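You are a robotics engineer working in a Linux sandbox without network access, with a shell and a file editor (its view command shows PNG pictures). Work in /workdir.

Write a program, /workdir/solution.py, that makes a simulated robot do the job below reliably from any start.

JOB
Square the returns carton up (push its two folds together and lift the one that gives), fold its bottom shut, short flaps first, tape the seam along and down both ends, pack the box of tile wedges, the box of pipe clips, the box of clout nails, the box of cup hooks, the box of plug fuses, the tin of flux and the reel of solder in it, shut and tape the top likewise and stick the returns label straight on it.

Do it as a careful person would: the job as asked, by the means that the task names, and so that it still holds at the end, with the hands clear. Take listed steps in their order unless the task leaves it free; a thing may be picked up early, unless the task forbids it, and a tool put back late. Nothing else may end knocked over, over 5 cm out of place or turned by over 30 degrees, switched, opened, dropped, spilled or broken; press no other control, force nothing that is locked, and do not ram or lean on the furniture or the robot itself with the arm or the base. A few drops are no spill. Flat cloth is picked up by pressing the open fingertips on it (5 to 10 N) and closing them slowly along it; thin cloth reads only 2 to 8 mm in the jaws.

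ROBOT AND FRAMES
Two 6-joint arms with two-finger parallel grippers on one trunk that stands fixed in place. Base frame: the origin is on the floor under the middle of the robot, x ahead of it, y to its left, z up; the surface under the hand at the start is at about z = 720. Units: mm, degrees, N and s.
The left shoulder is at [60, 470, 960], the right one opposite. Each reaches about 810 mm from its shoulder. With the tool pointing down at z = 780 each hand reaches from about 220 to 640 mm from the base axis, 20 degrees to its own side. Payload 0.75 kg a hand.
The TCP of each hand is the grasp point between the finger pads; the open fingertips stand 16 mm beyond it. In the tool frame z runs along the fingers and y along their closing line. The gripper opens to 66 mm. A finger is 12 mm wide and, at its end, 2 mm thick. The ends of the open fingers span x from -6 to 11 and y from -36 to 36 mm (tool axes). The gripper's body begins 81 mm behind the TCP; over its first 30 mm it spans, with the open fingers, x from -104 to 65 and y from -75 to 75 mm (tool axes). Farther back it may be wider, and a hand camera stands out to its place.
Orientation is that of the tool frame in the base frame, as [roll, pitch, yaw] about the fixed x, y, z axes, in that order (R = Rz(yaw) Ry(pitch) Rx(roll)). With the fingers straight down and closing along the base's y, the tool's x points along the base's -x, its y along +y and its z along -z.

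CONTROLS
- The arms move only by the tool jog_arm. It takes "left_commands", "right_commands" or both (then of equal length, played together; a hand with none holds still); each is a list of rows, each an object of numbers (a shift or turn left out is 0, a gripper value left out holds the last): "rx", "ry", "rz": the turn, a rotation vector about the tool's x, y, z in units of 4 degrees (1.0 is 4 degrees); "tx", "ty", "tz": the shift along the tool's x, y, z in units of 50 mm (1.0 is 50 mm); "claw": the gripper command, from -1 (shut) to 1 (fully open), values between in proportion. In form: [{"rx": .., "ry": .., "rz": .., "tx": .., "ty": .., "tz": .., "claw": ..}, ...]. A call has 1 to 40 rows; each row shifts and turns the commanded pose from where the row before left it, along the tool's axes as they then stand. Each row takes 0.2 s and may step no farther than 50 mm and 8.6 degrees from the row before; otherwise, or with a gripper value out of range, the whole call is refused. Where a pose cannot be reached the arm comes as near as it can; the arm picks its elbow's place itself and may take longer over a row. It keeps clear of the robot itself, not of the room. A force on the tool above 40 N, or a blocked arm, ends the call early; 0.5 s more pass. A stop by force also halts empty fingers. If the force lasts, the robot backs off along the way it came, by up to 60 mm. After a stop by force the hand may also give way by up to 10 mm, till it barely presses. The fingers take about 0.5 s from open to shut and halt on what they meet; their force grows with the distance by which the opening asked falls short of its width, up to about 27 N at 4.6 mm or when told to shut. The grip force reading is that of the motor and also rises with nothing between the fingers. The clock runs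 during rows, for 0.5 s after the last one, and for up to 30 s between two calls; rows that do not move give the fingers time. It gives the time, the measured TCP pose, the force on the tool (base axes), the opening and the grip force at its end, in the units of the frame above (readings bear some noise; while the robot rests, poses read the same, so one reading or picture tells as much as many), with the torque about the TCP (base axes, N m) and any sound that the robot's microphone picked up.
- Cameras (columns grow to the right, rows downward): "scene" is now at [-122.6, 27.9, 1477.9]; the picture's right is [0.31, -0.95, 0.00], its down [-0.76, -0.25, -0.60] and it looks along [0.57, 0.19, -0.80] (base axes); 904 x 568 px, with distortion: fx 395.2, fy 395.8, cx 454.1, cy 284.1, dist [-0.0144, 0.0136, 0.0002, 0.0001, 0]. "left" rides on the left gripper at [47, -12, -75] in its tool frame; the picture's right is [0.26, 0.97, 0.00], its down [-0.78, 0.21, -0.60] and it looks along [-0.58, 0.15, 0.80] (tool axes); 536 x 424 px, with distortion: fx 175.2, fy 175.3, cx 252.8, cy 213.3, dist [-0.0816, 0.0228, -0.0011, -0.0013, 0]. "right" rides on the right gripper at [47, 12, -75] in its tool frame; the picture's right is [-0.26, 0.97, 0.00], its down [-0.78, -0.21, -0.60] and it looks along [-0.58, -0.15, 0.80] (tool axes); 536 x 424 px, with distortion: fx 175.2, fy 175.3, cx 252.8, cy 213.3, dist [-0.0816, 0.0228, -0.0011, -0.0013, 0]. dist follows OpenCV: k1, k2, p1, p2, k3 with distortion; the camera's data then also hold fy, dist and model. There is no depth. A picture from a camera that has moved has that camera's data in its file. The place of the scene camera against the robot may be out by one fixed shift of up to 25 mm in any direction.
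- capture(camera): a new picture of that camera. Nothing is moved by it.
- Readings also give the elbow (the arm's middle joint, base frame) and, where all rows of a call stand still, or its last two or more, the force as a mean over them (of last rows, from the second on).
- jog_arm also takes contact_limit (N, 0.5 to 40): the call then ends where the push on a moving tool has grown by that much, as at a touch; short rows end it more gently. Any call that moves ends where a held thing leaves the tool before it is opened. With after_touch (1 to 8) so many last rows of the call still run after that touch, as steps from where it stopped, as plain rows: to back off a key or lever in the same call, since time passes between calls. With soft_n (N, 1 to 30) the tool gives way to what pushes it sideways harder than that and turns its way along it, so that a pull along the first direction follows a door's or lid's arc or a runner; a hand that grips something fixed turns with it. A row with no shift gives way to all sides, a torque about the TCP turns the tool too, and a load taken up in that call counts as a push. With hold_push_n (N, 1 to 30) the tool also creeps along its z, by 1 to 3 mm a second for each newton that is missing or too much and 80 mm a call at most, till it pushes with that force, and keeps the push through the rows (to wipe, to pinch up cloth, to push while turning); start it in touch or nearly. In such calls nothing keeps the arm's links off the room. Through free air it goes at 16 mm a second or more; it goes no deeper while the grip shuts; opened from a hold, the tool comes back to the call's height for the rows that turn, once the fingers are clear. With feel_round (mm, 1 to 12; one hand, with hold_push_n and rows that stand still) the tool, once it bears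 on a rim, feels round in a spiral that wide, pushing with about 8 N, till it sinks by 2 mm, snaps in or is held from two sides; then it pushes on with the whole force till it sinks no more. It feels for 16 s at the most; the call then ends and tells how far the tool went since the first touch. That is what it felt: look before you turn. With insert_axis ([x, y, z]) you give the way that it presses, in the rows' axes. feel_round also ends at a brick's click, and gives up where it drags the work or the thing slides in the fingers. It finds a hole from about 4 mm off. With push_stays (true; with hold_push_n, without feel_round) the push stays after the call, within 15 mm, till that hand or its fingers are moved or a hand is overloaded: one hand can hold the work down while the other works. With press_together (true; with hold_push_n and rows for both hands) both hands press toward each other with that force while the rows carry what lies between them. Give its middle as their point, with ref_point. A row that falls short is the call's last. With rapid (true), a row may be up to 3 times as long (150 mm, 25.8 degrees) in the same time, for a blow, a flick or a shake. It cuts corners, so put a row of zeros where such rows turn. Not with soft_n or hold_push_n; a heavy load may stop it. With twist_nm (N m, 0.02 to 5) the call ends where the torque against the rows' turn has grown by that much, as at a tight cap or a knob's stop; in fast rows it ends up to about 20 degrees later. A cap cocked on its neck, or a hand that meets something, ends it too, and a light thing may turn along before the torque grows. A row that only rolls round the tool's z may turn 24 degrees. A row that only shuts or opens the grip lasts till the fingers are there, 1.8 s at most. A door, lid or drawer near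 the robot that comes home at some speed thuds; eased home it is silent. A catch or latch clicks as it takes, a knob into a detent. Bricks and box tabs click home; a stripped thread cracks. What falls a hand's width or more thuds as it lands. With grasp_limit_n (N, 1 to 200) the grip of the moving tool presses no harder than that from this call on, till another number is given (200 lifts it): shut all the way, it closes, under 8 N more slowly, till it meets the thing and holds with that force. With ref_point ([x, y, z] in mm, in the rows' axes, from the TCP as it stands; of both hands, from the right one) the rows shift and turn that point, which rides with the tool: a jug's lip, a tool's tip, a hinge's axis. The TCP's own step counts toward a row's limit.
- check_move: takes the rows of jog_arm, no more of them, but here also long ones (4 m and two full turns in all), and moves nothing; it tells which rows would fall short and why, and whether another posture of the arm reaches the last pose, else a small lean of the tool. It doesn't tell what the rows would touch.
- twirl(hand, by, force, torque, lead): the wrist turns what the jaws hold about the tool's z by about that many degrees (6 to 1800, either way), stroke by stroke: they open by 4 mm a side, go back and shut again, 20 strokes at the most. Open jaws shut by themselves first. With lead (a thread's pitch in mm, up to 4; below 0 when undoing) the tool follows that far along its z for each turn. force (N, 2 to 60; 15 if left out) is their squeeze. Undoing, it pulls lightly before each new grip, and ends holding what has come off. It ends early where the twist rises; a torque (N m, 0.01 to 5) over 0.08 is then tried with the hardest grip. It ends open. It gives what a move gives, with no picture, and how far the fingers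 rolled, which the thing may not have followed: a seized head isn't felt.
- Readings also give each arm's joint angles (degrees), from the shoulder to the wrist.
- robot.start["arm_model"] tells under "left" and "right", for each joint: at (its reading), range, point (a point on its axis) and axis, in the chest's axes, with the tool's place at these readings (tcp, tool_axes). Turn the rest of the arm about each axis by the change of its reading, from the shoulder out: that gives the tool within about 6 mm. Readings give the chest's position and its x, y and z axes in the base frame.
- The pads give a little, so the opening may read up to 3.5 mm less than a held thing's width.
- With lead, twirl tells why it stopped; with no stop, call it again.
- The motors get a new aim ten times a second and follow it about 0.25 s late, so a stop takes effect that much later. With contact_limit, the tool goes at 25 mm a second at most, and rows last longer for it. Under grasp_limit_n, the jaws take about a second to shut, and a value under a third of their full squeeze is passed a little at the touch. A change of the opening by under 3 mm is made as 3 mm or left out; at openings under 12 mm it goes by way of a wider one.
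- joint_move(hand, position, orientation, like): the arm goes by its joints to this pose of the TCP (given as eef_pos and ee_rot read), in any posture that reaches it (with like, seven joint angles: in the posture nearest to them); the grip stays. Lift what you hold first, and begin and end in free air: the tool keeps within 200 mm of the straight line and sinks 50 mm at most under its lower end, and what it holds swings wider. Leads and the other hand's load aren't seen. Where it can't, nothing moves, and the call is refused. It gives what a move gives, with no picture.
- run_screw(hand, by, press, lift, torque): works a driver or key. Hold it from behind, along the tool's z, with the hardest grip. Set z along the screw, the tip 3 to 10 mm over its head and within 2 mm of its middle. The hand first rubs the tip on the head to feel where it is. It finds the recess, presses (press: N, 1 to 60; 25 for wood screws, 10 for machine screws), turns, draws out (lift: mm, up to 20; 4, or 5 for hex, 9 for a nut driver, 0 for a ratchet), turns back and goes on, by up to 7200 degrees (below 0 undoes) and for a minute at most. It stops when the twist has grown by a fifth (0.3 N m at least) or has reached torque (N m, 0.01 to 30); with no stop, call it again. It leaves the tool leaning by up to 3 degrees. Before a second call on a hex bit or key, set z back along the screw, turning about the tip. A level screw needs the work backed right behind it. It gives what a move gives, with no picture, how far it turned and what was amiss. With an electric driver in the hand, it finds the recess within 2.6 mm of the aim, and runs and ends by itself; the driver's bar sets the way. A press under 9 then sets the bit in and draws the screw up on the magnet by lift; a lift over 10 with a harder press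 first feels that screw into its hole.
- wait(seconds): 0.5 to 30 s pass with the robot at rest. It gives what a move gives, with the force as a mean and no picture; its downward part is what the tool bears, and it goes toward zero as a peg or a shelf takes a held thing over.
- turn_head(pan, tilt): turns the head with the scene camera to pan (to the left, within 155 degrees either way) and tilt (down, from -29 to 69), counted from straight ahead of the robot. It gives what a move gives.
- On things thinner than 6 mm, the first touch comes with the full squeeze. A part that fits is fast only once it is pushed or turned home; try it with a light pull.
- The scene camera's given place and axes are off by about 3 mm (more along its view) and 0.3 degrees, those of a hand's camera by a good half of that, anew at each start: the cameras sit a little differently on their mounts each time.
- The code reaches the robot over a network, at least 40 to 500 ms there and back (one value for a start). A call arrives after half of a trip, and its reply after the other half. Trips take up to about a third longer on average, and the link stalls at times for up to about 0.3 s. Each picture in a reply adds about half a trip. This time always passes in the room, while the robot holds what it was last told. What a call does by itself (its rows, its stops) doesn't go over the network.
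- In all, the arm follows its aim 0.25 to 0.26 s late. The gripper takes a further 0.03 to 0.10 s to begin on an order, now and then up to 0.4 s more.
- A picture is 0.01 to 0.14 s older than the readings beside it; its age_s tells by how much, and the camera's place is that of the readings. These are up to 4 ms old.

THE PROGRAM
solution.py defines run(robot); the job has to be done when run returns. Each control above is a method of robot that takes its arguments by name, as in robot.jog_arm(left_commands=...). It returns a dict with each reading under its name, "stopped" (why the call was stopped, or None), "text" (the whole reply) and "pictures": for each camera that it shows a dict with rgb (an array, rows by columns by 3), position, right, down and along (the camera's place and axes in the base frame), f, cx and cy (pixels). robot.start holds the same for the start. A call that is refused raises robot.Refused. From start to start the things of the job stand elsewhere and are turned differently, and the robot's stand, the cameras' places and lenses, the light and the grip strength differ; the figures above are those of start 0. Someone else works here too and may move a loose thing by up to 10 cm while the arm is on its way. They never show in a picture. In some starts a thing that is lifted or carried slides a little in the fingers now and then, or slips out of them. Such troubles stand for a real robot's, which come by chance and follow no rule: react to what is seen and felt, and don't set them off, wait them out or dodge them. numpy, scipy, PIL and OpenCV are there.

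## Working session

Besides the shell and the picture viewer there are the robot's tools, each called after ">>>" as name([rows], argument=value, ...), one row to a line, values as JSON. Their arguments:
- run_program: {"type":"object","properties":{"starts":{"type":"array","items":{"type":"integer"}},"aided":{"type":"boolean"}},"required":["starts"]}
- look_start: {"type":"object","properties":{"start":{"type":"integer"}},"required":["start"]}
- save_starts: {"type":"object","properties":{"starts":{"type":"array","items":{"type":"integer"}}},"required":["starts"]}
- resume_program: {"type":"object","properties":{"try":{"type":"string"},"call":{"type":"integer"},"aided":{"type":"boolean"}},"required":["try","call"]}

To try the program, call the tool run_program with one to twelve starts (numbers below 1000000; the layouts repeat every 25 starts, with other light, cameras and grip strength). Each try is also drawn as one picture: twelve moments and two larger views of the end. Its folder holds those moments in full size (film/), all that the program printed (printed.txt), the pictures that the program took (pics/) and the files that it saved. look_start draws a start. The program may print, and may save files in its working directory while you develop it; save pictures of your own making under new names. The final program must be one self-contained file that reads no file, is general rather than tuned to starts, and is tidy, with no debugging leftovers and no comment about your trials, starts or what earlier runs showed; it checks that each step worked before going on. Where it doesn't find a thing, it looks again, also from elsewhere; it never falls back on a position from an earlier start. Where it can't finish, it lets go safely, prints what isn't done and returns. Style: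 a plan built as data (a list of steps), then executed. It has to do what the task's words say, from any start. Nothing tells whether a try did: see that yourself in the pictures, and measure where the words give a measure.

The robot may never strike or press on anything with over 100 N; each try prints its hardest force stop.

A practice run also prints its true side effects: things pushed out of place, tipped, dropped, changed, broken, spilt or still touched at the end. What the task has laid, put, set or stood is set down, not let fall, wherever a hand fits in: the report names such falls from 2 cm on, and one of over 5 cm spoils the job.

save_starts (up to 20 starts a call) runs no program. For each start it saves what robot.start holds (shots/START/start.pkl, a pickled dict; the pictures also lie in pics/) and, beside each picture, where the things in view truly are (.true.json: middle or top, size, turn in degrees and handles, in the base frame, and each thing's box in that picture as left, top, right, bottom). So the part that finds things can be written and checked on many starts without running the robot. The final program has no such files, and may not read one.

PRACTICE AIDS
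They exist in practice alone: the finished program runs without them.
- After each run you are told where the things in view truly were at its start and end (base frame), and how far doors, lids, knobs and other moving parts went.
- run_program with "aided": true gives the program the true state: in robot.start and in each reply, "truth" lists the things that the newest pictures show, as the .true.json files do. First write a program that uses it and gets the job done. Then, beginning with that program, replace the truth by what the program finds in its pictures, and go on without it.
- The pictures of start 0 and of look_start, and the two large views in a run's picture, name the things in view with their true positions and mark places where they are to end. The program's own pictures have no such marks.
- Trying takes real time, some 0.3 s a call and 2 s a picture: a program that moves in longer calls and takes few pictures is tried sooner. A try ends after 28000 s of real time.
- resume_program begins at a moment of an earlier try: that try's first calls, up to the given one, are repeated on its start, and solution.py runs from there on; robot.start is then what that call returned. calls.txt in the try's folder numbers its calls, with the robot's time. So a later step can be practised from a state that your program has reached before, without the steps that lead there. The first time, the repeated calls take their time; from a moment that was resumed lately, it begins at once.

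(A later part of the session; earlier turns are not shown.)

```bash
cd /workdir; cat src/c_sight.py src/d_space.py src/e_carton.py
```

```text
# ---------------------------------------------------------------- pictures

class View:
    """A picture with its camera. The pose follows the rig's present calibration."""

    def __init__(self, rig, camera, picture):
        self.rig, self.camera, self.rgb = rig, camera, np.asarray(picture['rgb'])
        self.matrix = np.array([[picture['f'], 0, picture['cx']], [0, picture.get('fy', picture['f']), picture['cy']],
                                [0, 0, 1]])
        self.dist = np.array(picture.get('dist', np.zeros(5)), float)
        self.joints = {side: arm.q for side, arm in rig.arms.items()}
        self.given = Pose(vec(*picture['position']), frame(picture['along'], x=picture['right']))
        if camera in SIDES:
            self.given = rig.arms[camera].raw.inverse() @ self.given
        self.place()

    def place(self):
        if self.camera in SIDES:
            arm = self.rig.arms[self.camera]
            self.pose = arm.true_pose(self.joints[self.camera]) @ self.given @ nudge(arm.mount)
        else:
            self.pose = (self.given @ nudge(self.rig.head_mount)).shifted(self.rig.head_shift)
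        return self.pose

    def project(self, points):
        """Pixels of points; far outside the picture for those that the lens does not take in."""
        local = self.pose.local(points)
        depth = np.maximum(local[..., 2], 1e-3)
        x, y = local[..., 0] / depth, local[..., 1] / depth
        k1, k2, p1, p2, k3 = self.dist
        r = np.minimum(x * x + y * y, 30)
        g = 1 + r * (k1 + r * (k2 + r * k3))
        u = self.matrix[0, 0] * (x * g + 2 * p1 * x * y + p2 * (r + 2 * x * x)) + self.matrix[0, 2]
        v = self.matrix[1, 1] * (y * g + p1 * (r + 2 * y * y) + 2 * p2 * x * y) + self.matrix[1, 2]
        return np.where((r < 6)[..., None], np.stack([u, v], -1), -999.0)

    def rays(self, pixels):
        flat = np.asarray(pixels, float).reshape(-1, 1, 2)
        n = cv2.undistortPointsIter(flat, self.matrix, self.dist, None, None, (3, 30, 1e-6)).reshape(-1, 2)
        d = np.column_stack([n, np.ones(len(n))]) @ self.pose.R.T
        return (d / np.linalg.norm(d, axis=1)[:, None]).reshape(np.shape(pixels)[:-1] + (3,))

    def on_level(self, pixels, z):
        d = self.rays(pixels)
        return self.pose.p + d * ((z - self.pose.p[2]) / d[..., 2])[..., None]


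def nudge(six):
    return Pose(six[:3], from_rotvec(six[3:]))


def sample(image, pixels, how=cv2.INTER_LINEAR):
    """Values of an image at pixels of any layout; 0 outside it."""
    shape = pixels.shape[:-1]
    flat = pixels.reshape(-1, 2).astype(np.float32)
    count = len(flat)
    flat = np.pad(flat, ((0, -count % 1024), (0, 0))).reshape(-1, 1024, 2)
    values = cv2.remap(image, flat[..., 0], flat[..., 1], how)
    return values.reshape(-1, *image.shape[2:])[:count].reshape(shape + image.shape[2:])


def grid(origin, across, down):
    """Points of a plane as a picture: across and down are the offsets of its columns and rows."""
    return origin + across[None] + down[:, None]


# ---------------------------------------------------------------- self-calibration

def upright_features(view, usable):
    """SIFT features of the picture redrawn on level and upright planes: world directions and descriptors."""
    grey = (255 * (cv2.cvtColor(view.rgb, cv2.COLOR_RGB2GRAY) / 255) ** 0.7).astype(np.uint8)
    span = np.linspace(-1.15, 1.15, 560)[:, None]
    planes = [grid(vec(0, 0, 745), np.arange(560, -720, -0.9)[:, None] * Y, np.arange(820, 150, -0.9)[:, None] * X),
              grid(vec(780, 0, 860), -span * 400 * Y, -span * 400 * Z)]
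    planes += [grid(view.pose.p + 1000 * d, span * 1000 * np.cross(d, Z), -span * 1000 * Z) for d in (X, Y, -Y, -X)]
    sift, found = cv2.SIFT_create(contrastThreshold=0.012), {}
    for i, plane in enumerate(planes):
        pixels = view.project(plane)
        mask = cv2.erode(sample(usable, pixels, cv2.INTER_NEAREST), np.ones((7, 7), np.uint8))
        if mask.mean() < 0.03:
            continue
        x, y, w, h = cv2.boundingRect(mask)
        box = np.s_[y:y + h, x:x + w]
        image = sample(grey, pixels[box], cv2.INTER_CUBIC)
        keys = {k.pt: k for k in sift.detect(image, mask[box]) if 2.5 < k.size < 30}
        keys = sorted(keys.values(), key=lambda k: -k.response)[:700]
        if len(keys) < 5:
            continue
        for key in keys:
            key.angle = 0
        keys, marks = sift.compute(image, keys)
        at = np.array([k.pt for k in keys])
        toward = plane[y, x] + at[:, :1] * (plane[0, 1] - plane[0, 0]) + at[:, 1:] * (plane[1, 0] - plane[0, 0])
        toward = view.pose.local(toward)
        found[i] = toward / np.linalg.norm(toward, axis=1)[:, None], np.sqrt(marks / marks.sum(1)[:, None])
    return found


def match_features(first, second):
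    """Pairs of directions, each in its camera's axes, that show the same spot."""
    pairs = [np.zeros((0, 2, 3))]
    for plane in first.keys() & second.keys():
        (a, marks_a), (b, marks_b) = first[plane], second[plane]
        apart = np.sqrt(np.maximum(2 - 2 * marks_a @ marks_b.T, 0))
        best, nearest = apart.argmin(1), np.partition(apart, 1, axis=1)
        good = (nearest[:, 0] < np.minimum(0.8 * nearest[:, 1], 0.45)) & (apart.argmin(0)[best] == np.arange(len(a)))
        pairs.append(np.stack([a[good], b[best[good]]], 1))
    return np.concatenate(pairs)


def free_of_fingers(views):
    """Where a hand camera's pictures are not always dark."""
    light = np.percentile([v.rgb.max(2) for v in views], 85, axis=0)
    return 1 - cv2.dilate((light < 0.72 * np.percentile(light, 60)).astype(np.uint8), np.ones((9, 9), np.uint8))


def find_matches(views):
    usable = {side: free_of_fingers([v for v in views if v.camera == side]) for side in SIDES}
    features = [upright_features(v, usable.get(v.camera, np.ones(v.rgb.shape[:2], np.uint8))) for v in views]
    pairs = [(i, j, match_features(features[i], features[j])) for i, j in itertools.combinations(range(len(views)), 2)
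             if views[i].camera in SIDES or views[j].camera in SIDES]
    return [pair for pair in pairs if len(pair[2]) >= 8]


ARM_DOUBT = [1, 0.5, 0.5, 3, 3, 3] + [1.5] * 3 + [1.2] * 3 + [0.15] * 3
HEAD_DOUBT = [15] * 3 + [2.5] * 3 + [0.25] * 3


def calibrate(rig, views, matches):
    """Finds the joints' zero errors and the cameras' places that make all matched rays meet.

    Returns the number of matches that fit."""
    doubt = vec(*ARM_DOUBT, *ARM_DOUBT, *HEAD_DOUBT)
    first, second = (np.concatenate([[m[k]] * len(m[2]) for m in matches]) for k in (0, 1))
    pairs = np.concatenate([m[2] for m in matches])
    columns = np.hstack([first[:, None] * 6 + np.arange(6), second[:, None] * 6 + np.arange(6)]).ravel()

    def poses(x):
        for arm, part in zip(rig.arms.values(), (x[:15], x[15:30])):
            arm.zero, arm.base, arm.mount = part[:6], part[6:9], part[9:]
        rig.head_shift, rig.head_mount = x[30:33], x[33:]
        return [view.place() for view in views]

    x = np.zeros(len(doubt))
    for scale in np.radians([4, 3, 2, 1.5, 1, 0.7, 0.5, 0.4, 0.3, 0.25, 0.2, 0.2, 0.15, 0.15, 0.15, 0.15]):
        now = poses(x)
        slopes = np.array([np.concatenate([[*(b.p - a.p), *np.radians(to_rotvec(b.R @ a.R.T))]
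                                           for a, b in zip(now, poses(x + 0.05 * e))]) for e in np.eye(len(x))]).T / 0.05
        places, axes = np.array([p.p for p in now]), np.array([p.R for p in now])
        a, b = np.einsum('nij,nj->ni', axes[first], pairs[:, 0]), np.einsum('nij,nj->ni', axes[second], pairs[:, 1])
        line = places[second] - places[first]
        la, lb, ab = np.cross(line, a), np.cross(line, b), np.cross(a, b)
        size = np.sqrt((la ** 2).sum(1) + (lb ** 2).sum(1))[:, None]
        error = (ab * line).sum(1) / size[:, 0]
        by_line = (ab - (np.cross(a, la) + np.cross(b, lb)) * error[:, None] / size) / size
        rows = np.hstack([-by_line, -np.cross(a, lb) / size, by_line, np.cross(b, la) / size])
        rows = sparse.csr_matrix((rows.ravel(), columns, np.arange(0, rows.size + 1, 12)),
                                 shape=(len(error), 6 * len(views))) @ slopes
        weight = 0.3 / (scale * (1 + (error / scale) ** 2)) ** 2
        x = x - np.linalg.solve(rows.T @ (rows * weight[:, None]) + np.diag(doubt ** -2),
                                rows.T @ (weight * error) + x / doubt ** 2)
    poses(x)
    return int((np.abs(error) < math.radians(0.3)).sum())


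# ---------------------------------------------------------------- keeping clear

Block = namedtuple('Block', 'pose half')


def block(pose, low, high):
    """The box between two corners that are given in a pose's axes."""
    low, high = vec(*low), vec(*high)
    return Block(Pose(pose @ ((low + high) / 2), pose.R), np.abs(high - low) / 2)


def balls_on(low, high, radius=5, gap=13):
    """Balls (x, y, z, radius) that line the faces of a box."""
    ticks = [np.linspace(a + radius, b - radius, max(2, math.ceil((b - a - 2 * radius) / gap) + 1))
             for a, b in zip(low, high)]
    return np.array([[*p, radius] for p in itertools.product(*ticks) if any(c in (t[0], t[-1]) for c, t in zip(p, ticks))])


def finger_balls():
    balls = []
    for z in (14.5, 10, 4, -3, -11, -20, -30, -42, -55, -68):
        back = min(TIP - z, 61)
        inner, outer, wide = 0.087 * back, 2 + 0.41 * back, np.interp(back, (0, 61), (8.5, 30))
        radius = min((outer - inner) / 2, 6)
        across = np.linspace(radius - wide, wide - radius, math.ceil(2 * (wide - radius) / (4 + radius)) + 1)
        balls += [[x + 2.5, y, z, radius] for x in across for y in {round(inner + radius, 1), round(outer - radius, 1)}]
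    return np.array(balls)


FINGER = finger_balls()
PALM = np.vstack([balls_on((-30, -75, -104), (25, 75, -79), 7, 16), balls_on((-104, -25, -140), (-30, 25, -92), 8, 18),
                  balls_on((30, -28, -98), (65, 28, -72), 7, 16), [[0, 0, z, 36] for z in (-130, -160, -200)]])
TOP, SLAB = block(WORLD, (100, -1000, 0), (1200, 1000, TABLE)), block(WORLD, (-300, -700, 770), (175, 700, 830))
FURNITURE = [TOP, SLAB]


LIMB_RADII = vec(36, 36, 36, 36, 36, 38, 45, 52, 40, 30, 30, 30)
Balls = namedtuple('Balls', 'centres radii')


def arm_balls(side, tool, q, opening, load):
    """Balls that cover an arm, or a stack of them: first the fingers and what they hold, then the hand and links."""
    finger = FINGER + (0, opening / 2, 0, 0)
    hand = np.vstack([finger, finger * (1, -1, 1, 1), load.balls, PALM])
    yaw, lean = np.radians(-SIGN[side] * q[..., 0]), np.radians(q[..., 1] + UPPER_BEND)
    upper = UPPER * np.array([np.cos(yaw) * np.sin(lean), np.sin(yaw) * np.sin(lean), np.cos(lean)]).T[..., None, :]
    elbow, wrist, f = SHOULDER[side] + upper, tool.ahead(-HAND).p[..., None, :], np.linspace(0, 1, 8)[:, None]
    centres = [tool.p[..., None, :] + hand[:, :3] @ tool.R.swapaxes(-1, -2), wrist + f * (elbow - wrist),
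               elbow - f[1:5] * upper]
    return Balls(np.concatenate(centres, -2).astype(np.float32), np.append(hand[:, 3], LIMB_RADII).astype(np.float32))


def gap_to_blocks(balls, blocks):
    gap = np.full(balls.centres.shape[:-2], 100.0)
    points = balls.centres.reshape(-1, 3)
    low, high = points.min(0) - 80, points.max(0) + 80
    for pose, half in blocks:
        extent = np.abs(pose.R) @ half
        if np.all(pose.p + extent > low) and np.all(pose.p - extent < high):
            beyond = np.abs(np.float32(pose.R.T) @ points.T - np.float32(pose.p @ pose.R)[:, None]) - np.float32(half)[:, None]
            apart = np.sqrt((np.maximum(beyond, 0) ** 2).sum(0)) + np.minimum(beyond.max(0), 0)
            gap = np.minimum(gap, (apart.reshape(balls.centres.shape[:-1]) - balls.radii).min(-1))
    return gap


def coarse(balls):
    """An arm's balls with only every third one of the hand."""
    some = np.r_[0:len(balls.radii) - 15:3, -15:0]
    return Balls(balls.centres[..., some, :], balls.radii[some])


def gap_between(balls, others):
    centres, radii = coarse(balls)
    apart = (distance.cdist(centres.reshape(-1, 3), others.centres) - others.radii).min(1)
    return (apart.reshape(centres.shape[:-1]) - radii).min(-1)


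def other(side):
    return SIDES[1 - SIDES.index(side)]


def route(side, start, goal, room):
    """Joint angles to pass on a way from start to goal. room(q) tells the arm's clearance."""
    ends = min(room(start), 25) - 1, min(room(goal), 25) - 1

    def length(a, b):
        return norm((a - b) * (6, 5, 4, 2, 2, 1))

    def clear(a, b):
        fractions = np.linspace(0, 1, 2 + int(length(a, b) / 14))
        path = (a + f * (b - a) for f in sorted(fractions, key=lambda v: (v * 7.3) % 1))
        return all(room(q) >= min(25, ends[0] + length(q, start) / 8, ends[1] + length(q, goal) / 8) for q in path)

    if clear(start, goal):
        return [goal]
    random = np.random.default_rng(0)
    f = random.uniform(-0.1, 1.1, (900, 1)) + random.normal(0, 0.2, (900, 6))
    vias = start + f * (goal - start) + random.normal((0, -12, -8, 0, 0, 0), (20, 18, 18, 15, 25, 10), (900, 6))
    vias = sorted((q for q in vias if margin(q) > 6 and q[2] > 25), key=lambda q: length(start, q) + length(q, goal))
    out, back = [], []
    for via in vias:
        if room(via) < 30 or links(side, via).tool.p[0] < 120:
            continue
        reached, leads_on = clear(start, via), clear(via, goal)
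        if reached and leads_on:
            return [via, goal]
        for pair in [(via, b) for b in back[:6]] * reached + [(a, via) for a in out[:6]] * leads_on:
            if clear(*pair):
                return [*pair, goal]
        out += [via] * reached
        back += [via] * leads_on
    raise OutOfReach(f'the {side} hand finds no free way')


def strain(q):
    """How near joint angles come to their limits, to a straight elbow and to a straight wrist."""
    spare, elbow = margin(q), np.nan_to_num(q[..., 2]) - UPPER_BEND
    cost = np.maximum(0, 1 - spare / 12) + 2 * np.maximum(0, 1 - elbow / 40) ** 2
    cost += 0.5 * np.maximum(0, 1 - np.abs(np.nan_to_num(q[..., 4])) / 15)
    return np.where((spare < 2.5) | (elbow < 14), np.inf, cost)


Station = namedtuple('Station', 'poses opening push avoid touch cost', defaults=(NO_PUSH, (), (), 0.0))
Path = namedtuple('Path', 'side knots picks cost room')


class Pilot(Rig):
    """The robot, with a sense of the room that its arms need."""

    def balls(self, side, q=None, opening=None):
        arm = self.arms[side]
        q = arm.aim if q is None else q
        return arm_balls(side, arm.true_pose(q), q, arm.opening if opening is None else opening, arm.load)

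    def swept(self, side, knots=(Knot(None),)):
        """The room that an arm takes as it stands, or at all of some knots."""
        return Balls(*map(np.concatenate, zip(*(coarse(self.balls(side, *knot[:2])) for knot in knots))))

    def room_at(self, side, station, picks, q, load, partner):
        balls = arm_balls(side, Pose(station.poses.p[picks], station.poses.R[picks]), q, station.opening, load)
        body = Balls(balls.centres[:, -len(PALM) - len(LIMB_RADII):], balls.radii[-len(PALM) - len(LIMB_RADII):])
        gaps = [gap_to_blocks(balls, [*station.avoid, SLAB]), gap_to_blocks(body, [*station.touch, TOP])]
        return np.min(gaps if partner is None else [*gaps, gap_between(balls, partner) - 15], 0)

    def costs(self, side, stations, want, turn, stay, load, partners):
        """Dynamic programming over the stations' poses and both wrist postures."""
        arm, total, before, trail = self.arms[side], None, None, []
        for station, partner in zip(stations, partners):
            count = len(station.poses.p)
            q, axes = arm.options(station.poses).reshape(-1, 6), np.tile(station.poses.R.reshape(-1, 9), (2, 1))
            own = (strain(q).reshape(2, -1) + station.cost).ravel()
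            live = np.flatnonzero(own < np.inf)
            if total is None:
                apart = np.abs(q[live] - arm.aim)
                reach, came = 0.02 * apart.sum(1) + np.where(stay & (apart.max(1) > 40), np.inf, 0), live
            else:
                was, was_q, was_axes = before
                barred = distance.cdist(q[live], was_q, 'chebyshev') > 40
                if turn is None:
                    barred |= live[:, None] % count != was % count
                else:
                    barred |= axes[live] @ was_axes.T < 1 + 2 * cos_sin(turn)[0]
                step = np.where(barred, np.inf, total + 0.04 * distance.cdist(q[live], was_q))
                reach, came = step.min(1), step.argmin(1)
            keep = reach < np.inf
            if not keep.any():
                raise OutOfReach(f'the {side} hand cannot reach {station.poses.p[0].round()}')
            live, reach, came = live[keep], reach[keep], came[keep]
            picks, back = np.unique(live % count, return_inverse=True)
            room = self.room_at(side, station, picks, q[picks], load, partner)[back]
            keep = room > 0
            if not keep.any():
                raise OutOfReach(f'the {side} hand finds no room at {station.poses.p[0].round()}')
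            live, room = live[keep], room[keep]
            total = reach[keep] + own[live] + 4 * np.maximum(0, 1 - room / want) ** 2
            before = live, q[live], axes[live]
            trail.append((live % count, q[live], came[keep], room))
        return total, trail

    def plan(self, side, stations, want=12, turn=None, stay=False, load=None, beside=None):
        """The best path that takes one pose from each station.

        The whole arm keeps clear of a station's blocks to avoid, and all but the fingers and their load of those to
        touch, if it can by want mm. From station to station the tool turns by turn degrees at most; without turn it
        takes the same pick at all of them. With stay the path begins near the present joint angles. The other arm
        takes the room that beside lists, station by station (None for none), or else stands as it does."""
        partners = beside or [self.swept(other(side))]
        partners = partners + partners[-1:] * len(stations)
        total, trail = self.costs(side, stations, want, turn, stay, load or self.arms[side].load, partners)
        at, knots, picks, room = total.argmin(), [], [], math.inf
        for station, (pick, q, came, gap) in zip(stations[::-1], trail[::-1]):
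            knots.insert(0, Knot(q[at], station.opening, station.push))
            picks.insert(0, pick[at])
            room, at = min(room, gap[at]), came[at]
        return Path(side, knots, picks, total.min() / len(stations), room)

    def rate(self, side, stations, want=12, beside=None):
        """For each pick, the cost of the path that takes it at all stations; infinite where there is none."""
        rates = np.full(len(stations[0].poses.p), np.inf)
        try:
            total, trail = self.costs(side, stations, want, None, False, NO_LOAD, [beside] * len(stations))
        except OutOfReach:
            return rates
        np.minimum.at(rates, trail[-1][0], total / len(stations))
        return rates

    def plan_both(self, left, right, **how):
        """Paths that both hands pass side by side, station by station."""
        stations = {'left': left, 'right': right}
        for side in SIDES:
            first = self.plan(side, stations[side], beside=[None], **how)
            taken = [self.swept(side, [knot]) for knot in first.knots]
            try:
                second = self.plan(other(side), stations[other(side)], beside=taken, **how)
            except OutOfReach:
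                if side == SIDES[-1]:
                    raise
                continue
            return {path.side: path for path in (first, second)}

    def travel(self, side, goal, blocks):
        """Takes an arm through free air to the given joint angles."""
        arm, partner = self.arms[side], self.swept(other(side))

        def room(q):
            balls = self.balls(side, q)
            if arm.load.up is not None and (arm.true_pose(q).R @ arm.load.up)[2] < -0.25:
                return -1
            return min(gap_to_blocks(balls, [*blocks, *FURNITURE]), gap_between(balls, partner) - 15)

        step, turn = (25, 4) if arm.load.weight else (40, 7)
        self.follow(step, turn, **{side: [Knot(q) for q in route(side, arm.aim, goal, room)]})

    def approach(self, path, blocks):
        """Brings a hand to the beginning of its path."""
        side, (q, opening, _) = path.side, path.knots[0]
        self.travel(side, q, blocks)
        if opening != self.arms[side].opening:
            self.grip(**{side: opening})


# ---------------------------------------------------------------- the carton

HALF_LENGTH, HALF_WIDTH, BOARD, FLAP = 122.0, 87.0, 4.0, 86.0
SHORT, LONG = (0, 180), (90, -90)


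class Carton:
    """The standing carton. Its pose lies on the table under its middle, with x along the seam.

    An upper flap is named by the heading of its wall in those axes. Its fold is 0 upright and 90 shut."""

    def __init__(self, pose, top):
        self.pose, self.top = pose, top
        self.folds = dict.fromkeys(SHORT + LONG, 0.0)

    def hinge(self, flap):
        """Axes in the middle of a flap's crease: x outward, z up."""
        out, height = (HALF_LENGTH, self.top - 6) if flap in SHORT else (HALF_WIDTH, self.top - 2)
        return self.pose @ Pose(rot_z(flap) @ vec(out, 0, height), rot_z(flap))

    def flap(self, flap, fold):
        """Axes of a folded flap: x out of its outer face, z from the crease to its edge."""
        return self.hinge(flap) @ Pose(np.zeros(3), rot_y(-fold))

    def flap_block(self, flap, fold=None):
        half = HALF_WIDTH - 4 if flap in SHORT else HALF_LENGTH - 1
        return block(self.flap(flap, self.folds[flap] if fold is None else fold), (-2, -half, 0), (2, half, FLAP))

    def walls(self):
        return [block(self.hinge(flap), (-2, -half, -self.top), (2, half, 0))
                for flaps, half in ((SHORT, HALF_WIDTH), (LONG, HALF_LENGTH)) for flap in flaps]

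    def blocks(self, but=()):
        return self.walls() + [self.flap_block(flap) for flap in self.folds if flap not in but]

    def hull(self):
        reach = max(FLAP * max(cos_sin(fold)[0], 0) for fold in self.folds.values())
        return block(self.pose, (-HALF_LENGTH - 2, -HALF_WIDTH - 2, 0), (HALF_LENGTH + 2, HALF_WIDTH + 2, self.top + reach))
```

```bash
cd /workdir; cat src/dev.py src/x1.py; cat w/b.sh w/lg.sh w/z.py w/lib.py w/lay.py w/dry2.py
```

```text
# ======== DEV ONLY
import pickle,base64,time,traceback
CALS={7:[[.78,.05,-.24,-2.77,2.01,-2.96],[1.6,0,-.3],[.26,.75,-1.16,.22,.24,.2],[1.06,.15,.33,-3.31,.6,2.2],[3.8,3.3,1.3],[2.19,1.86,.54,-.06,.04,.02],[-9.5,-1,-11.8],[1.07,2.17,1.06,-.17,-.17,.11]]}
def setcal(s,c): s.left.zero,s.left.base,s.left.mount,s.right.zero,s.right.base,s.right.mount,s.head_shift,s.head_mount=[np.array(x,float) for x in c]
def getcal(s): return [s.left.zero,s.left.base,s.left.mount,s.right.zero,s.right.base,s.right.mount,s.head_shift,s.head_mount]
I_=lambda v:','.join('%d'%round(x) for x in v)
class Dev(Pilot):
    def __init__(s,robot,cal=CALS[7]):
        s.n=0; s.log=open('log.txt','w'); s.T={}; s.last=robot.start; s.tag=''
        st=pickle.loads(base64.b64decode(RESUME)) if RESUME else None
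        if st:
            s.robot=robot; s.n=st['n']; s.arms={h:Arm(h) for h in SIDES}; s.left,s.right=s.arms['left'],s.arms['right']; s.T=st['T']; s.last=st['last']
            for h in SIDES: s.arms[h].__dict__.update({k:({'P':Pose,'L':Load}[v[0]](*v[1]) if isinstance(v,list) else v) for k,v in st['arms'][h].items() if v is not None})
            setcal(s,st['cal'])
        else:
            Rig.__init__(s,robot)
            if cal: setcal(s,cal)
    def say(s,*a): print(*a,file=s.log,flush=True)
    def save(s):
        arms={h:{k:(['P',tuple(v)] if isinstance(v,Pose) else ['L',tuple(v)] if isinstance(v,Load) else v) for k,v in a.__dict__.items()} for h,a in s.arms.items()}
        with open('rec.pk','ab') as f: pickle.dump(dict(n=s.n,cal=getcal(s),arms=arms,T=s.T,tag=s.tag,last={k:v for k,v in s.last.items() if k not in('pictures','truth','arm_model')}),f)
    def call(s,control,**k):
        s.n+=1; r=Rig.call(s,control,**k)
        if 'left_eef_pos' in r: s.last=r
        if control=='capture':
            for t in r.get('truth') or []: s.T[t['name']]=dict(t,seen=s.n)
            c=k['camera']; pickle.dump(dict(cal=getcal(s),pic=r['pictures'][c],truth=r.get('truth'),read={k:v for k,v in s.last.items() if k not in('pictures','truth','arm_model')}),open(f'c{s.n:03d}_{c}.pkl','wb'))
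        if control not in('jog_arm','joint_move'): s.save()
        return r
    def show(s,hs):
        s.save(); snd=[l for l in s.last['text'].split('\n') if 'sound' in l or 'heard' in l]
        s.say(s.n,s.tag,*[f"{h[0].upper()} {I_(a.pose.p)} e {I_(a.pose.p-a.goal.p)} r{a.pose.angle_to(a.goal):.0f}{' Q'+I_(a.q-a.aim) if np.abs(a.q-a.aim).max()>8 else ''} F {I_(a.force)} w{a.width:.0f}" for h in hs for a in [s.arms[h]]],*snd); s.tag=''
    def play(s,rows):
        try: Rig.play(s,rows)
        except Trouble as e: s.say('   TROUBLE',str(e)[:150]); s.show(list(rows)); raise
        s.show(list(rows))
    def grip(s,**k): Rig.grip(s,**k); s.tag='grip'; s.show(list(k))
    def see(s,c='scene',say=True):
        s.call('capture',camera=c); o=[]
        for n,t in s.T.items():
            if t['seen']!=s.n: continue
            if n=='returns carton': o.append(f"C {I_(t['centre'])} y{t['yaw']:.0f} t{t['tilt']}")
            elif 'now' in t: o.append(''.join(w[0] for w in n.split()[2:])+f"={t['now']:.0f}")
            elif 'gun' in n and t['tilt']: o.append(f"gun {I_(t['centre'])} t{t['tilt']} h{I_(t['handles'][0])}")
            elif 'tape' in n and 'gun' not in n: o.append(str(t))
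        s.say(f'   [{s.n}{c[0]}]',*(sorted(o) if say else []))
def run(robot):
    b=Dev(robot)
    try: experiment(b)
    except Exception: b.say(traceback.format_exc()[-500:]); b.see()
def standing(b,which='bottom'):
    cs=[];ys=[]
    for n,d in(('front',87),('back',87),('left',122),('right',122)):
        t=b.T.get(f'returns carton {n} {which} flap')
        if t and t['seen']==b.n:
            a=vec(*t['axis']); inward=np.cross(a,Z); cs.append(vec(*t['pivot'])+inward*d); ys.append(heading(a)+(90 if d>100 else 0))
    if not cs: return None
    c=np.mean(cs,0); y=ys[0]+np.mean(wrap(np.array(ys)-ys[0],180))
    return Pose(vec(c[0],c[1],TABLE),rot_z(wrap(y-b.seam,180)+b.seam))
def update(b,C):
    b.see(); C.pose=standing(b,'bottom' if C.top>150 else 'top') or C.pose; b.say('      C',I_(C.pose.p),'%.1f'%heading(C.pose.R[:,0]))
def family(*ranges):
    return np.array(list(itertools.product(*ranges)),float)
def pushes(C,flap,folds,r,F,leans,sides,rolls=(0,180)):
    H=C.hinge(flap); avoid=C.blocks(but=[flap]); tags=family(leans,sides,rolls)
    R=np.array([H.R@rot_x(sd)@rot_y(lean)@DOWN@rot_z(roll) for lean,sd,roll in tags]); cost=np.abs(tags[:,1])/100
    st=[Station(tips_at(C.flap(flap,0)@(g,0,r),R),SHUT,NO_PUSH,avoid+[C.flap_block(flap,0)],(),cost) for g in(40,20)]
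    return st+[Station(tips_at(C.flap(flap,a)@(4,0,r),R),SHUT,-F(a)*C.flap(flap,a).R[:,0],avoid,[C.flap_block(flap,a)],cost) for a in folds],tags
def free(knots): return [Knot(k.q,k.opening) for k in knots]
ROLLER=vec(235.3,-33.5,0)
def hold(beta): return tips_at((60,0,-22),rot_y(-beta)@DOWN)
HOLD=hold(36)
GUN=np.array([[u,0,0,17] for u in range(-50,80,20)]+[[133+29*cos_sin(a)[0],25+29*cos_sin(a)[1],0,25] for a in range(0,360,30)]+[[u,-15,w,12] for u in(190,205) for w in(-17,0,17)]+[[235,-33,w,12] for w in(-17,0,17)],float)
GUNLOAD=Load(np.column_stack([HOLD.local(GUN[:,:3]),GUN[:,3]]),4.5,HOLD.local((130,10,0)),HOLD.local(ROLLER),HOLD.R.T@Z)
def gun_R(e,roll=0,yaw=0):
    c,s=cos_sin(e); u=-(X*c+Z*s); v=-X*s+Z*c
    return rot_z(yaw)@rot_x(roll)@np.column_stack([u,v,np.cross(u,v)])
def roller_at(C,x,z,es,F=(0,0),dev=(0,),like=None,y=0):
    tags=family(es,dev,dev); R=np.array([gun_R(*t) for t in tags])
    cost=(np.abs(tags[:,1])+np.abs(tags[:,2]))/6+(np.abs(tags[:,0]-like)/20 if like else 0)
    return Station(C.pose@Pose(vec(x,y,z)-R@ROLLER,R)@HOLD,SHUT,C.pose.R@vec(F[0],0,F[1]),(),[C.hull()],cost),tags
def straddle(C,x,F=14):
    tags=family((30,40,50,60),(0,-10,-20,-30),(0,180)); R=np.array([C.pose.R@rot_z(az)@rot_y(lean)@DOWN@rot_z(roll) for lean,az,roll in tags])
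    return [Station(tips_at(C.pose@(x,0,C.top+h),R),OPEN,-f*Z,(),C.walls(),np.abs(tags[:,1])/60) for h,f in((75,0),(44,2),(20,F),(3,F))]
def aside(C,x,y,F=14):
    tags=family((30,45,60),(-30,-60,-90,-120),(0,180)); R=np.array([C.pose.R@rot_z(az)@rot_y(lean)@DOWN@rot_z(roll) for lean,az,roll in tags])
    return [Station(tips_at(C.pose@(x,y,C.top+h),R),SHUT,-f*Z,(),C.walls(),np.abs(tags[:,0]-50)/40+np.abs(tags[:,1]+90)/60) for h,f in((40,0),(8,0),(3,F))]
def gunsay(b,C):
    t=next((t for n,t in b.T.items() if 'gun' in n),None); G=b.right.pose@HOLD.inverse()
    if t and t['seen']==b.n: b.say('      gun h err',I_(C.pose.R.T@(vec(*t['handles'][0])-G.p)),'roller',I_(C.pose.local(G@ROLLER)))
def tape_path(C):
    T=C.top; D=(-8,-4,0,4,8); up=range(80,96,5); dn=range(20,36,5); st=[]
    st+=[roller_at(C,-136-g,T-62,up,(F,0),like=88) for g,F in((25,0),(8,0),(0,6))]
    st+=[roller_at(C,-136,T-h,up,(6,0),like=85) for h in(45,30,15,5)]
    st+=[roller_at(C,-124-12*cos_sin(a)[0],T+12*cos_sin(a)[1],range(70,91,5),(3*cos_sin(a)[0],-3*cos_sin(a)[1]),like=80) for a in(0,30,60,90)]
    st+=[roller_at(C,x,T+12,range(20,86,4),(0,-7),D) for x in range(-114,115,12)]
    st+=[roller_at(C,124+12*cos_sin(a)[1],T+12*cos_sin(a)[0],dn,(-3*cos_sin(a)[1],-3*cos_sin(a)[0]),like=25) for a in(0,30,60,90)]
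    st+=[roller_at(C,136,T-h,dn,(-5,0),like=25) for h in(10,25,40,55,70)]
    return [s for s,t in st],[t for s,t in st]
AWAY=vec(-90,-30,100,0,60,0)
def goods(b,but=''):
    return [Block(Pose(vec(*t['centre']),rot_z(t['yaw'])),vec(*t['size'])/2) for n,t in b.T.items() if (' of ' in n) and n!=but and 'goal' not in n]
def flip_stations(C,D,side,way,F=12,zc=105,obst=()):
    s=1 if (C.pose.R[1,1]>0)==(side=='left') else -1
    tags=family(range(-40,41,10),(0,180)); Rl=np.array([rot_x(s*p)@frame(-s*Y,y=X)@rot_z(roll) for p,roll in tags])
    A=C.pose.shifted(zc*Z); E=Pose(D.p+(C.top-zc)*Z,D.R); H=215
    def st(B,gap,f):
        hull=block(B,(-124,-89,-zc),(124,89,C.top-zc))
        return Station(B@tips_at((0,s*(89+gap),0),Rl),OPEN,-s*f*B.R[:,1],list(obst)+FURNITURE[:1],[hull],np.abs(tags[:,0])/60)
    out=[st(A,35,0),st(A,10,0),st(A,0,F),st(A.shifted(40*Z),0,F),st(A.shifted(80*Z),0,F)]
    for a in range(0,181,15):
        B=A.toward(E,a/180); out.append(st(Pose(vec(B.p[0],B.p[1],TABLE+H),B.R@rot_y(way*a)),0,F))
    E=Pose(E.p,E.R@rot_y(180))
    return out+[st(E.shifted(h*Z),0,F) for h in(90,50,15,-2)]+[st(E,10,0),st(E,35,0)],tags
def fold(b,C,flaps,A,r,F,leans,sides,hold=30):
    P=b.plan_both(*[pushes(C,f,A,r,F,leans,sides,(0,90,180,270))[0] for f in flaps],turn=15); b.say([(round(p.cost,1),round(p.room)) for p in P.values()])
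    for s in SIDES: b.approach(P[s],[C.hull()]+goods(b))
    b.follow(6,**{s:P[s].knots[1:] for s in SIDES})
    for _ in range(hold//30): b.call('wait',seconds=30)
    update(b,C)
    b.follow(12,**{s:free(P[s].knots[::-1]) for s in SIDES}); update(b,C)
UPRIGHT=frame(-Z,x=X); LEANS=range(-10,46,5)
def ware(b,n):
    t=b.T[n]; return Pose(vec(*t['centre'][:2],t['centre'][2]-t['size'][2]/2),rot_z(t['yaw'])),vec(*t['size']),not n.startswith('box')
def pick_st(b,n,blocks):
    W,S,rnd=ware(b,n); tags=family(LEANS,range(0,360,15) if rnd else (0,180)); h=max(S[2]-20,9)
    R=np.array([W.R@rot_z(y)@rot_y(l)@UPRIGHT for l,y in tags])
    return [Station(tips_at(W@(0,0,h+u),R),min(S[1]+16,66),NO_PUSH,blocks+goods(b,n),(),np.abs(tags[:,0])/100) for u in(90,45,20,0)],tags
def place_st(b,n,C,path,y,z,only=None):
    W,S,rnd=ware(b,n); tags=family(LEANS if only is None else [only],range(-24,25,4),range(-20,21,10) if rnd else (-4,0,4)); h=max(S[2]-20,9)
    R=np.array([C.pose.R@rot_z(yw)@rot_x(t)@rot_y(l)@UPRIGHT for l,t,yw in tags]); t=np.radians(np.abs(tags[:,1])); up=(h*np.cos(t)+S[1]/2*np.sin(t))[:,None]*Z
    return [Station(tips_at(C.pose@(x,y,z+u)+up,R),S[1]+6,NO_PUSH,C.blocks(),(),np.abs(tags[:,1])/60+np.abs(tags[:,2])/100) for i,(x,u) in enumerate(path)],tags
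def only(st,i): return [s._replace(poses=Pose(s.poses.p[i:i+1],s.poses.R[i:i+1]),cost=0.0) for s in st]
def ware_load(S,tool,W):
    pts=np.array(list(itertools.product((-1,0,1),(-1,1),(0,1))))*(S/(2,2,1)-(10,10,20))+(0,0,10)
    return Load(np.column_stack([tool.local(W@pts),np.full(len(pts),12)]),1.5,TIP*Z,TIP*Z,None)
def pack(b,n,C,x0,x1,y,z):
    path=[(x0,205-z),(x0,150-z),(x0,100-z),(x0,30),(x0,5),(x1,4),(x1,0),(x1,28)]; best=None
    ps,pt=pick_st(b,n,C.blocks()); qs,qt=place_st(b,n,C,path,y,z)
    for side in SIDES:
        a=b.rate(side,ps).reshape(len(LEANS),-1); c=b.rate(side,qs).reshape(len(LEANS),-1); tot=a.min(1)+c.min(1); i=tot.argmin()
        if np.isfinite(tot[i]) and(best is None or tot[i]<best[0]): best=(tot[i],side,i*a.shape[1]+a[i].argmin(),i*c.shape[1]+c[i].argmin())
    if best is None: b.say('cannot pack',n); return False
    _,side,i,j=best; arm=b.arms[side]; blocks=[C.hull()]+goods(b); W,S,rnd=ware(b,n)
    b.travel(other(side),PARK[other(side)],blocks)
    p=b.plan(side,only(ps,i)); q=b.plan(side,only(qs,j)); b.say(n,side,pt[i],qt[j],round(p.room),round(q.room))
    b.approach(p,blocks); b.follow(12,**{side:p.knots[1:]}); f0=b.call('wait',seconds=0.5) and arm.force; b.grip(**{side:SHUT})
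    arm.load=ware_load(S,arm.goal,W); b.follow(12,**{side:[Knot(k.q) for k in p.knots[-2::-1]]})
    b.travel(side,q.knots[0].q,[C.hull()]+goods(b,n)); b.follow(10,**{side:[Knot(k.q) for k in q.knots[1:-1]]}); b.see(side,False); b.say('     ',I_(C.pose.local(b.T[n]['centre'])),b.T[n]['tilt'])
    arm.load=NO_LOAD; b.grip(**{side:S[1]+8}); b.follow(12,**{side:[Knot(k.q) for k in q.knots[-1:]+q.knots[2::-1]]})
    b.see(side,False); update(b,C); b.say('     ',*[(m.split()[-1],I_(C.pose.local(t['centre'])),t['tilt']) for m,t in b.T.items() if ' of ' in m and norm(C.pose.local(t['centre'])[:2])<130]); return True
def transfer(b,n,C,to,yaw):
    ps,pt=pick_st(b,n,C.blocks()); side='left'; arm=b.arms[side]; blocks=[C.hull()]+goods(b); W,S,rnd=ware(b,n)
    b.travel(other(side),PARK[other(side)],blocks)
    p=b.plan(side,ps); b.say(n,pt[p.picks[0]],round(p.room)); b.approach(p,blocks); b.follow(12,**{side:p.knots[1:]}); b.grip(**{side:SHUT})
    arm.load=ware_load(S,arm.goal,W); G=W.inverse()@arm.goal; b.follow(12,**{side:[Knot(k.q) for k in p.knots[-2::-1]]})
    q=b.plan(side,[Station(stack([Pose(vec(*to,TABLE+u),rot_z(yaw+a))@G for a in(0,180)]),SHUT,NO_PUSH,goods(b,n)) for u in(70,30,0)])
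    b.approach(q,[C.hull()]+goods(b,n)); b.follow(10,**{side:q.knots[1:]}); arm.load=NO_LOAD; b.grip(**{side:66}); b.follow(15,**{side:[Knot(k.q) for k in q.knots[-2::-1]]}); b.see(side,False); b.say(b.T[n])
PARK={s:min(postures(s,Pose(vec(300,400*SIGN[s],1000),DOWN)),key=lambda q:abs(q[3])) for s in SIDES}
def carry(b,C,D,F=14,lift=12):
    def sts(side):
        s=1 if (C.pose.R[1,1]>0)==(side=='left') else -1; tags=family(range(-50,51,10),(0,180)); Rl=np.array([rot_x(s*p)@frame(-s*Y,y=X)@rot_z(roll) for p,roll in tags])
        st=lambda B,gap,f,h=0:Station(B.shifted(h*Z)@tips_at((0,s*(89+gap),75),Rl),OPEN,-s*f*B.R[:,1],goods(b)+FURNITURE[:1],[block(B,(-124,-89,0),(124,89,190))],np.abs(tags[:,0])/60)
        return [st(C.pose,30,0),st(C.pose,10,0),st(C.pose,0,F),st(C.pose,0,F,lift),st(D,0,F,lift),st(D,0,F,-2),st(D,10,0),st(D,30,0)]
    P=b.plan_both(sts('left'),sts('right'))
    for s in SIDES: b.approach(P[s],[C.hull()]+goods(b))
    b.follow(8,4,**{s:P[s].knots[1:] for s in SIDES}); C.pose=D; update(b,C)
def push2(C,flap,folds,r,F,leans,sides,at=0,down=0,later=(),rolls=(0,90,180,270)):
    H=C.hinge(flap); avoid=C.blocks(but=[flap]); tags=family(leans,sides,rolls)
    R=np.array([H.R@rot_x(sd)@rot_y(lean)@DOWN@rot_z(roll) for lean,sd,roll in tags]); cost=np.abs(tags[:,1])/100
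    st=[Station(tips_at(C.flap(flap,0)@(g,at,r),R),SHUT,NO_PUSH,avoid+[C.flap_block(flap,0)],(),cost) for g in(40,20)]
    return st+[Station(tips_at(C.flap(flap,a)@(4,at,r),R),SHUT,-F(a)*(C.flap(flap,a).R@vec(1,0,down*(a<50))),avoid+list(later)*(a==folds[-1]),[C.flap_block(flap,a)],cost) for a in folds],tags
#!/bin/bash
# b.sh EXP [RUN CALL] : build a dev solution.py
cd /workdir
python3 - "$@" <<'P'
import sys,pickle,base64,glob
res=''
if len(sys.argv)>2:
    d=sorted(glob.glob(f'runs/{int(sys.argv[2]):03d}_*'))[-1]; f=open(d+'/rec.pk','rb'); st=None
    while True:
        try: r=pickle.load(f)
        except EOFError: break
        if r['n']<=int(sys.argv[3]): st=r
    assert st['n']==int(sys.argv[3]),st['n']
    res=base64.b64encode(pickle.dumps(st)).decode()
open('solution.py','w').write(''.join(open(f).read() for f in sorted(glob.glob('src/[a-z]_*.py')))+f'\nRESUME={res!r}\n'+open('src/dev.py').read()+open(f'src/{sys.argv[1]}.py').read())
P
python3 w/dry2.py
#!/bin/bash
R=$(ls -dt /workdir/runs/* | head -1); [ -n "$1" ] && R=$(ls -d /workdir/runs/$(printf %03d $1)_* | tail -1)
sed -E 's/ (bbf|btf|fbf|ftf|lbf|ltf|rbf|rtf)=-?[01]\b//g; s/ w0//g; s/ r[01] / /g; s/ t0//; s/  +/ /g' $R/log.txt | cut -c1-${W:-200}; tail -3 $R/printed.txt | cut -c1-300
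# z.py RUN cols px width point|gun pats... : upright zoomed views -> w/m.jpg
exec(open('/workdir/w/lib.py').read())
def zoom(v,P,width,px,g=0.7):
    d=unit(P-v.pose.p); r=unit(np.cross(d,Z)); dn=np.cross(d,r); a=np.linspace(-width/2,width/2,px)[:,None]
    im=sample(v.rgb,v.project(grid(P,a*r,a*dn)),cv2.INTER_CUBIC)[:,:,::-1]; im=(255*(im/255.)**g).astype(np.uint8).copy()
    cv2.putText(im,f'{v.n}{v.camera[0]}',(3,14),0,0.5,(0,255,255),1); return im
if __name__=='__main__':
    run,cols,px,width,pt=int(sys.argv[1]),int(sys.argv[2]),int(sys.argv[3]),float(sys.argv[4]),sys.argv[5]; rig=fakerig(); ims=[]
    for pat in sys.argv[6:]:
        for v in getviews(rig,run,'%03d_*'%int(pat) if pat.isdigit() else pat):
            if pt.startswith('gun'):
                P=rig.right.true_pose(v.joints['right'])@tips_at((60,0,-22),rot_y(-32)@DOWN).inverse()@(225,-24,0)
            elif pt in SIDES: P=rig.arms[pt].true_pose(v.joints[pt])@(0,0,16)
            else: P=vec(*map(float,pt.split(',')))
            ims.append(zoom(v,P,width,px))
    tile(ims,cols)
import glob,pickle,sys,os
for f in sorted(glob.glob('/workdir/src/[a-z]_*.py')): exec(open(f).read())
np.set_printoptions(linewidth=200,suppress=True,precision=2)
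def rundir(run): return run if isinstance(run,str) else sorted(glob.glob(f'/workdir/runs/{int(run):03d}_*'))[-1]
def recs(run):
    f=open(rundir(run)+'/rec.pk','rb')
    while True:
        try: yield pickle.load(f)
        except EOFError: return
class _R: pass
def fakerig(start=None):
    r=_R(); r.start=start or pickle.load(open('/workdir/shots/7/start.pkl','rb')); return Rig(r)
def getview(rig,f):
    x=pickle.load(open(f,'rb'))
    for a in rig.arms.values(): a.read(x['read'])
    if 'cal' in x and not getattr(rig,'own',0): rig.left.zero,rig.left.base,rig.left.mount,rig.right.zero,rig.right.base,rig.right.mount,rig.head_shift,rig.head_mount=x['cal']
    v=View(rig,f[:-4].split('_')[-1],x['pic']); v.truth={t['name']:t for t in x['truth'] or []}; v.n=int(os.path.basename(f)[1:].split('_')[0]); v.read=x['read']; return v
def getviews(rig,run,pat='*'): return [getview(rig,f) for f in sorted(glob.glob(f'{rundir(run)}/c{pat}.pkl'))]
def tile(ims,cols,f='/workdir/w/m.jpg'):
    H=max(i.shape[0] for i in ims); W=max(i.shape[1] for i in ims); ims=[cv2.copyMakeBorder(i,0,H-i.shape[0],0,W-i.shape[1],0) for i in ims]
    while len(ims)%cols: ims.append(ims[0]*0)
    im=np.vstack([np.hstack(ims[i:i+cols]) for i in range(0,len(ims),cols)]); cv2.imwrite(f,im); print(im.shape)
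exec(open('/workdir/w/lib.py').read())
import json
def truth(s):
    T={}
    for c in('left','right','scene'):
        for t in json.load(open(f'/workdir/shots/{s}/pics/000_{c}.true.json'))['things']: T[t['name']]=t
    return T
if __name__=='__main__':
  ims=[]; k=0.25
  for s in range(25):
    T=truth(s); im=np.full((int(700*k),int(1100*k),3),255,np.uint8)
    px=lambda P:np.round(np.column_stack([(500-P[:,1])*k,(800-P[:,0])*k])).astype(np.int32)
    def rect(c,yaw,x0,x1,y0,y1,col): cv2.fillPoly(im,[px(Pose(vec(*c),rot_z(yaw))@[(x0,y0,0),(x1,y0,0),(x1,y1,0),(x0,y1,0)])],col)
    for x in(175,400,600): cv2.polylines(im,[px(np.array([[x,550],[x,-700]]))],0,(220,220,220))
    for y in(200,0,-200,-400): cv2.polylines(im,[px(np.array([[100,y],[800,y]]))],0,(220,220,220) if y else (150,150,150))
    for n,t in T.items():
        if n=='returns carton': rect(t['centre'],t['yaw'],-120,290,-135,135,(90,150,200))
    for n,t in T.items():
        if n.split()[0] in('box','tin','reel'): a,b=t['size'][:2]; rect(t['centre'],t['yaw'],-a/2,a/2,-b/2,b/2,(200,60,0))
        if n=='returns label': rect(t['centre'],t['yaw'],-60,60,-57,80,(60,60,60))
        if 'gun' in n: rect(t['handles'][0],t['yaw'],-60,240,-15,15,(0,0,220)); rect(t['handles'][0],t['yaw'],80,200,-40,79,(0,0,220))
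    for y in(470,-470): cv2.circle(im,tuple(px(np.array([[60,y]]))[0]),int(590*k),(0,160,0))
    cv2.putText(im,str(s),(2,14),0,0.5,(0,0,0),1); cv2.rectangle(im,(0,0),(im.shape[1]-1,im.shape[0]-1),0); ims.append(im)
  cv2.imwrite('/workdir/w/m.png',np.vstack([np.hstack(ims[i:i+5]) for i in range(0,25,5)]))
# dry run against a perfect kinematic robot
import os,pickle,numpy as np,base64
os.makedirs('/workdir/w/dry',exist_ok=True); src=open('/workdir/solution.py').read(); os.chdir('/workdir/w/dry')
if os.path.exists('rec.pk'): os.remove('rec.pk')
G={'__name__':'sol'}; exec(src,G); g=type('g',(),G)
S=pickle.load(open('/workdir/shots/7/start.pkl','rb'))
class Fake:
    class Refused(Exception): pass
    def __init__(s):
        s.start=S; s.st={k:v for k,v in S.items() if k!='pictures'}
        s.P={h:G['Pose'](np.array(S[h+'_eef_pos']),G['from_euler'](S[h+'_ee_rot'])) for h in('left','right')}
        if G['RESUME']:
            st=pickle.loads(base64.b64decode(G['RESUME'])); s.st=dict(st['last']); s.P={h:G['Pose'](*st['arms'][h]['sent'][1]) for h in s.P}
        s.st={k:v for k,v in s.st.items() if 'out of reach' not in k}
    def put(s,h,P,like=None):
        q0=np.delete(like or s.st[h+'_joint angles'],2); q=min(G['postures'](h,P),key=lambda x:np.abs(x-q0).sum())
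        s.P[h]=P; s.st=dict(s.st,**{h+'_eef_pos':list(P.p),h+'_ee_rot':G['to_euler'](P.R),h+'_joint angles':list(np.insert(q,2,0))},stopped=None,text='')
    def jog_arm(s,**k):
        for h in('left','right'):
            for r in k.get(h+'_commands') or []:
                t=50*np.array([r.get(a,0) for a in('tx','ty','tz')]); v=4*np.array([r.get(a,0) for a in('rx','ry','rz')]); s.put(h,s.P[h]@G['Pose'](t,G['from_rotvec'](v)))
        return s.st
    def joint_move(s,hand,position,orientation,like=None): s.put(hand,G['Pose'](np.array(position),G['from_euler'](orientation)),like); return s.st
    def capture(s,camera): return {'pictures':{camera:{}},'truth':[]}
    def __getattr__(s,n): return lambda **k:s.st
G['run'](Fake()); t=open('log.txt').read()
print('\n'.join(t.split('\n')[-16:]) if 'Traceback' in t or 'File' in t or 'TROUBLE' in t else 'dry ok')
```

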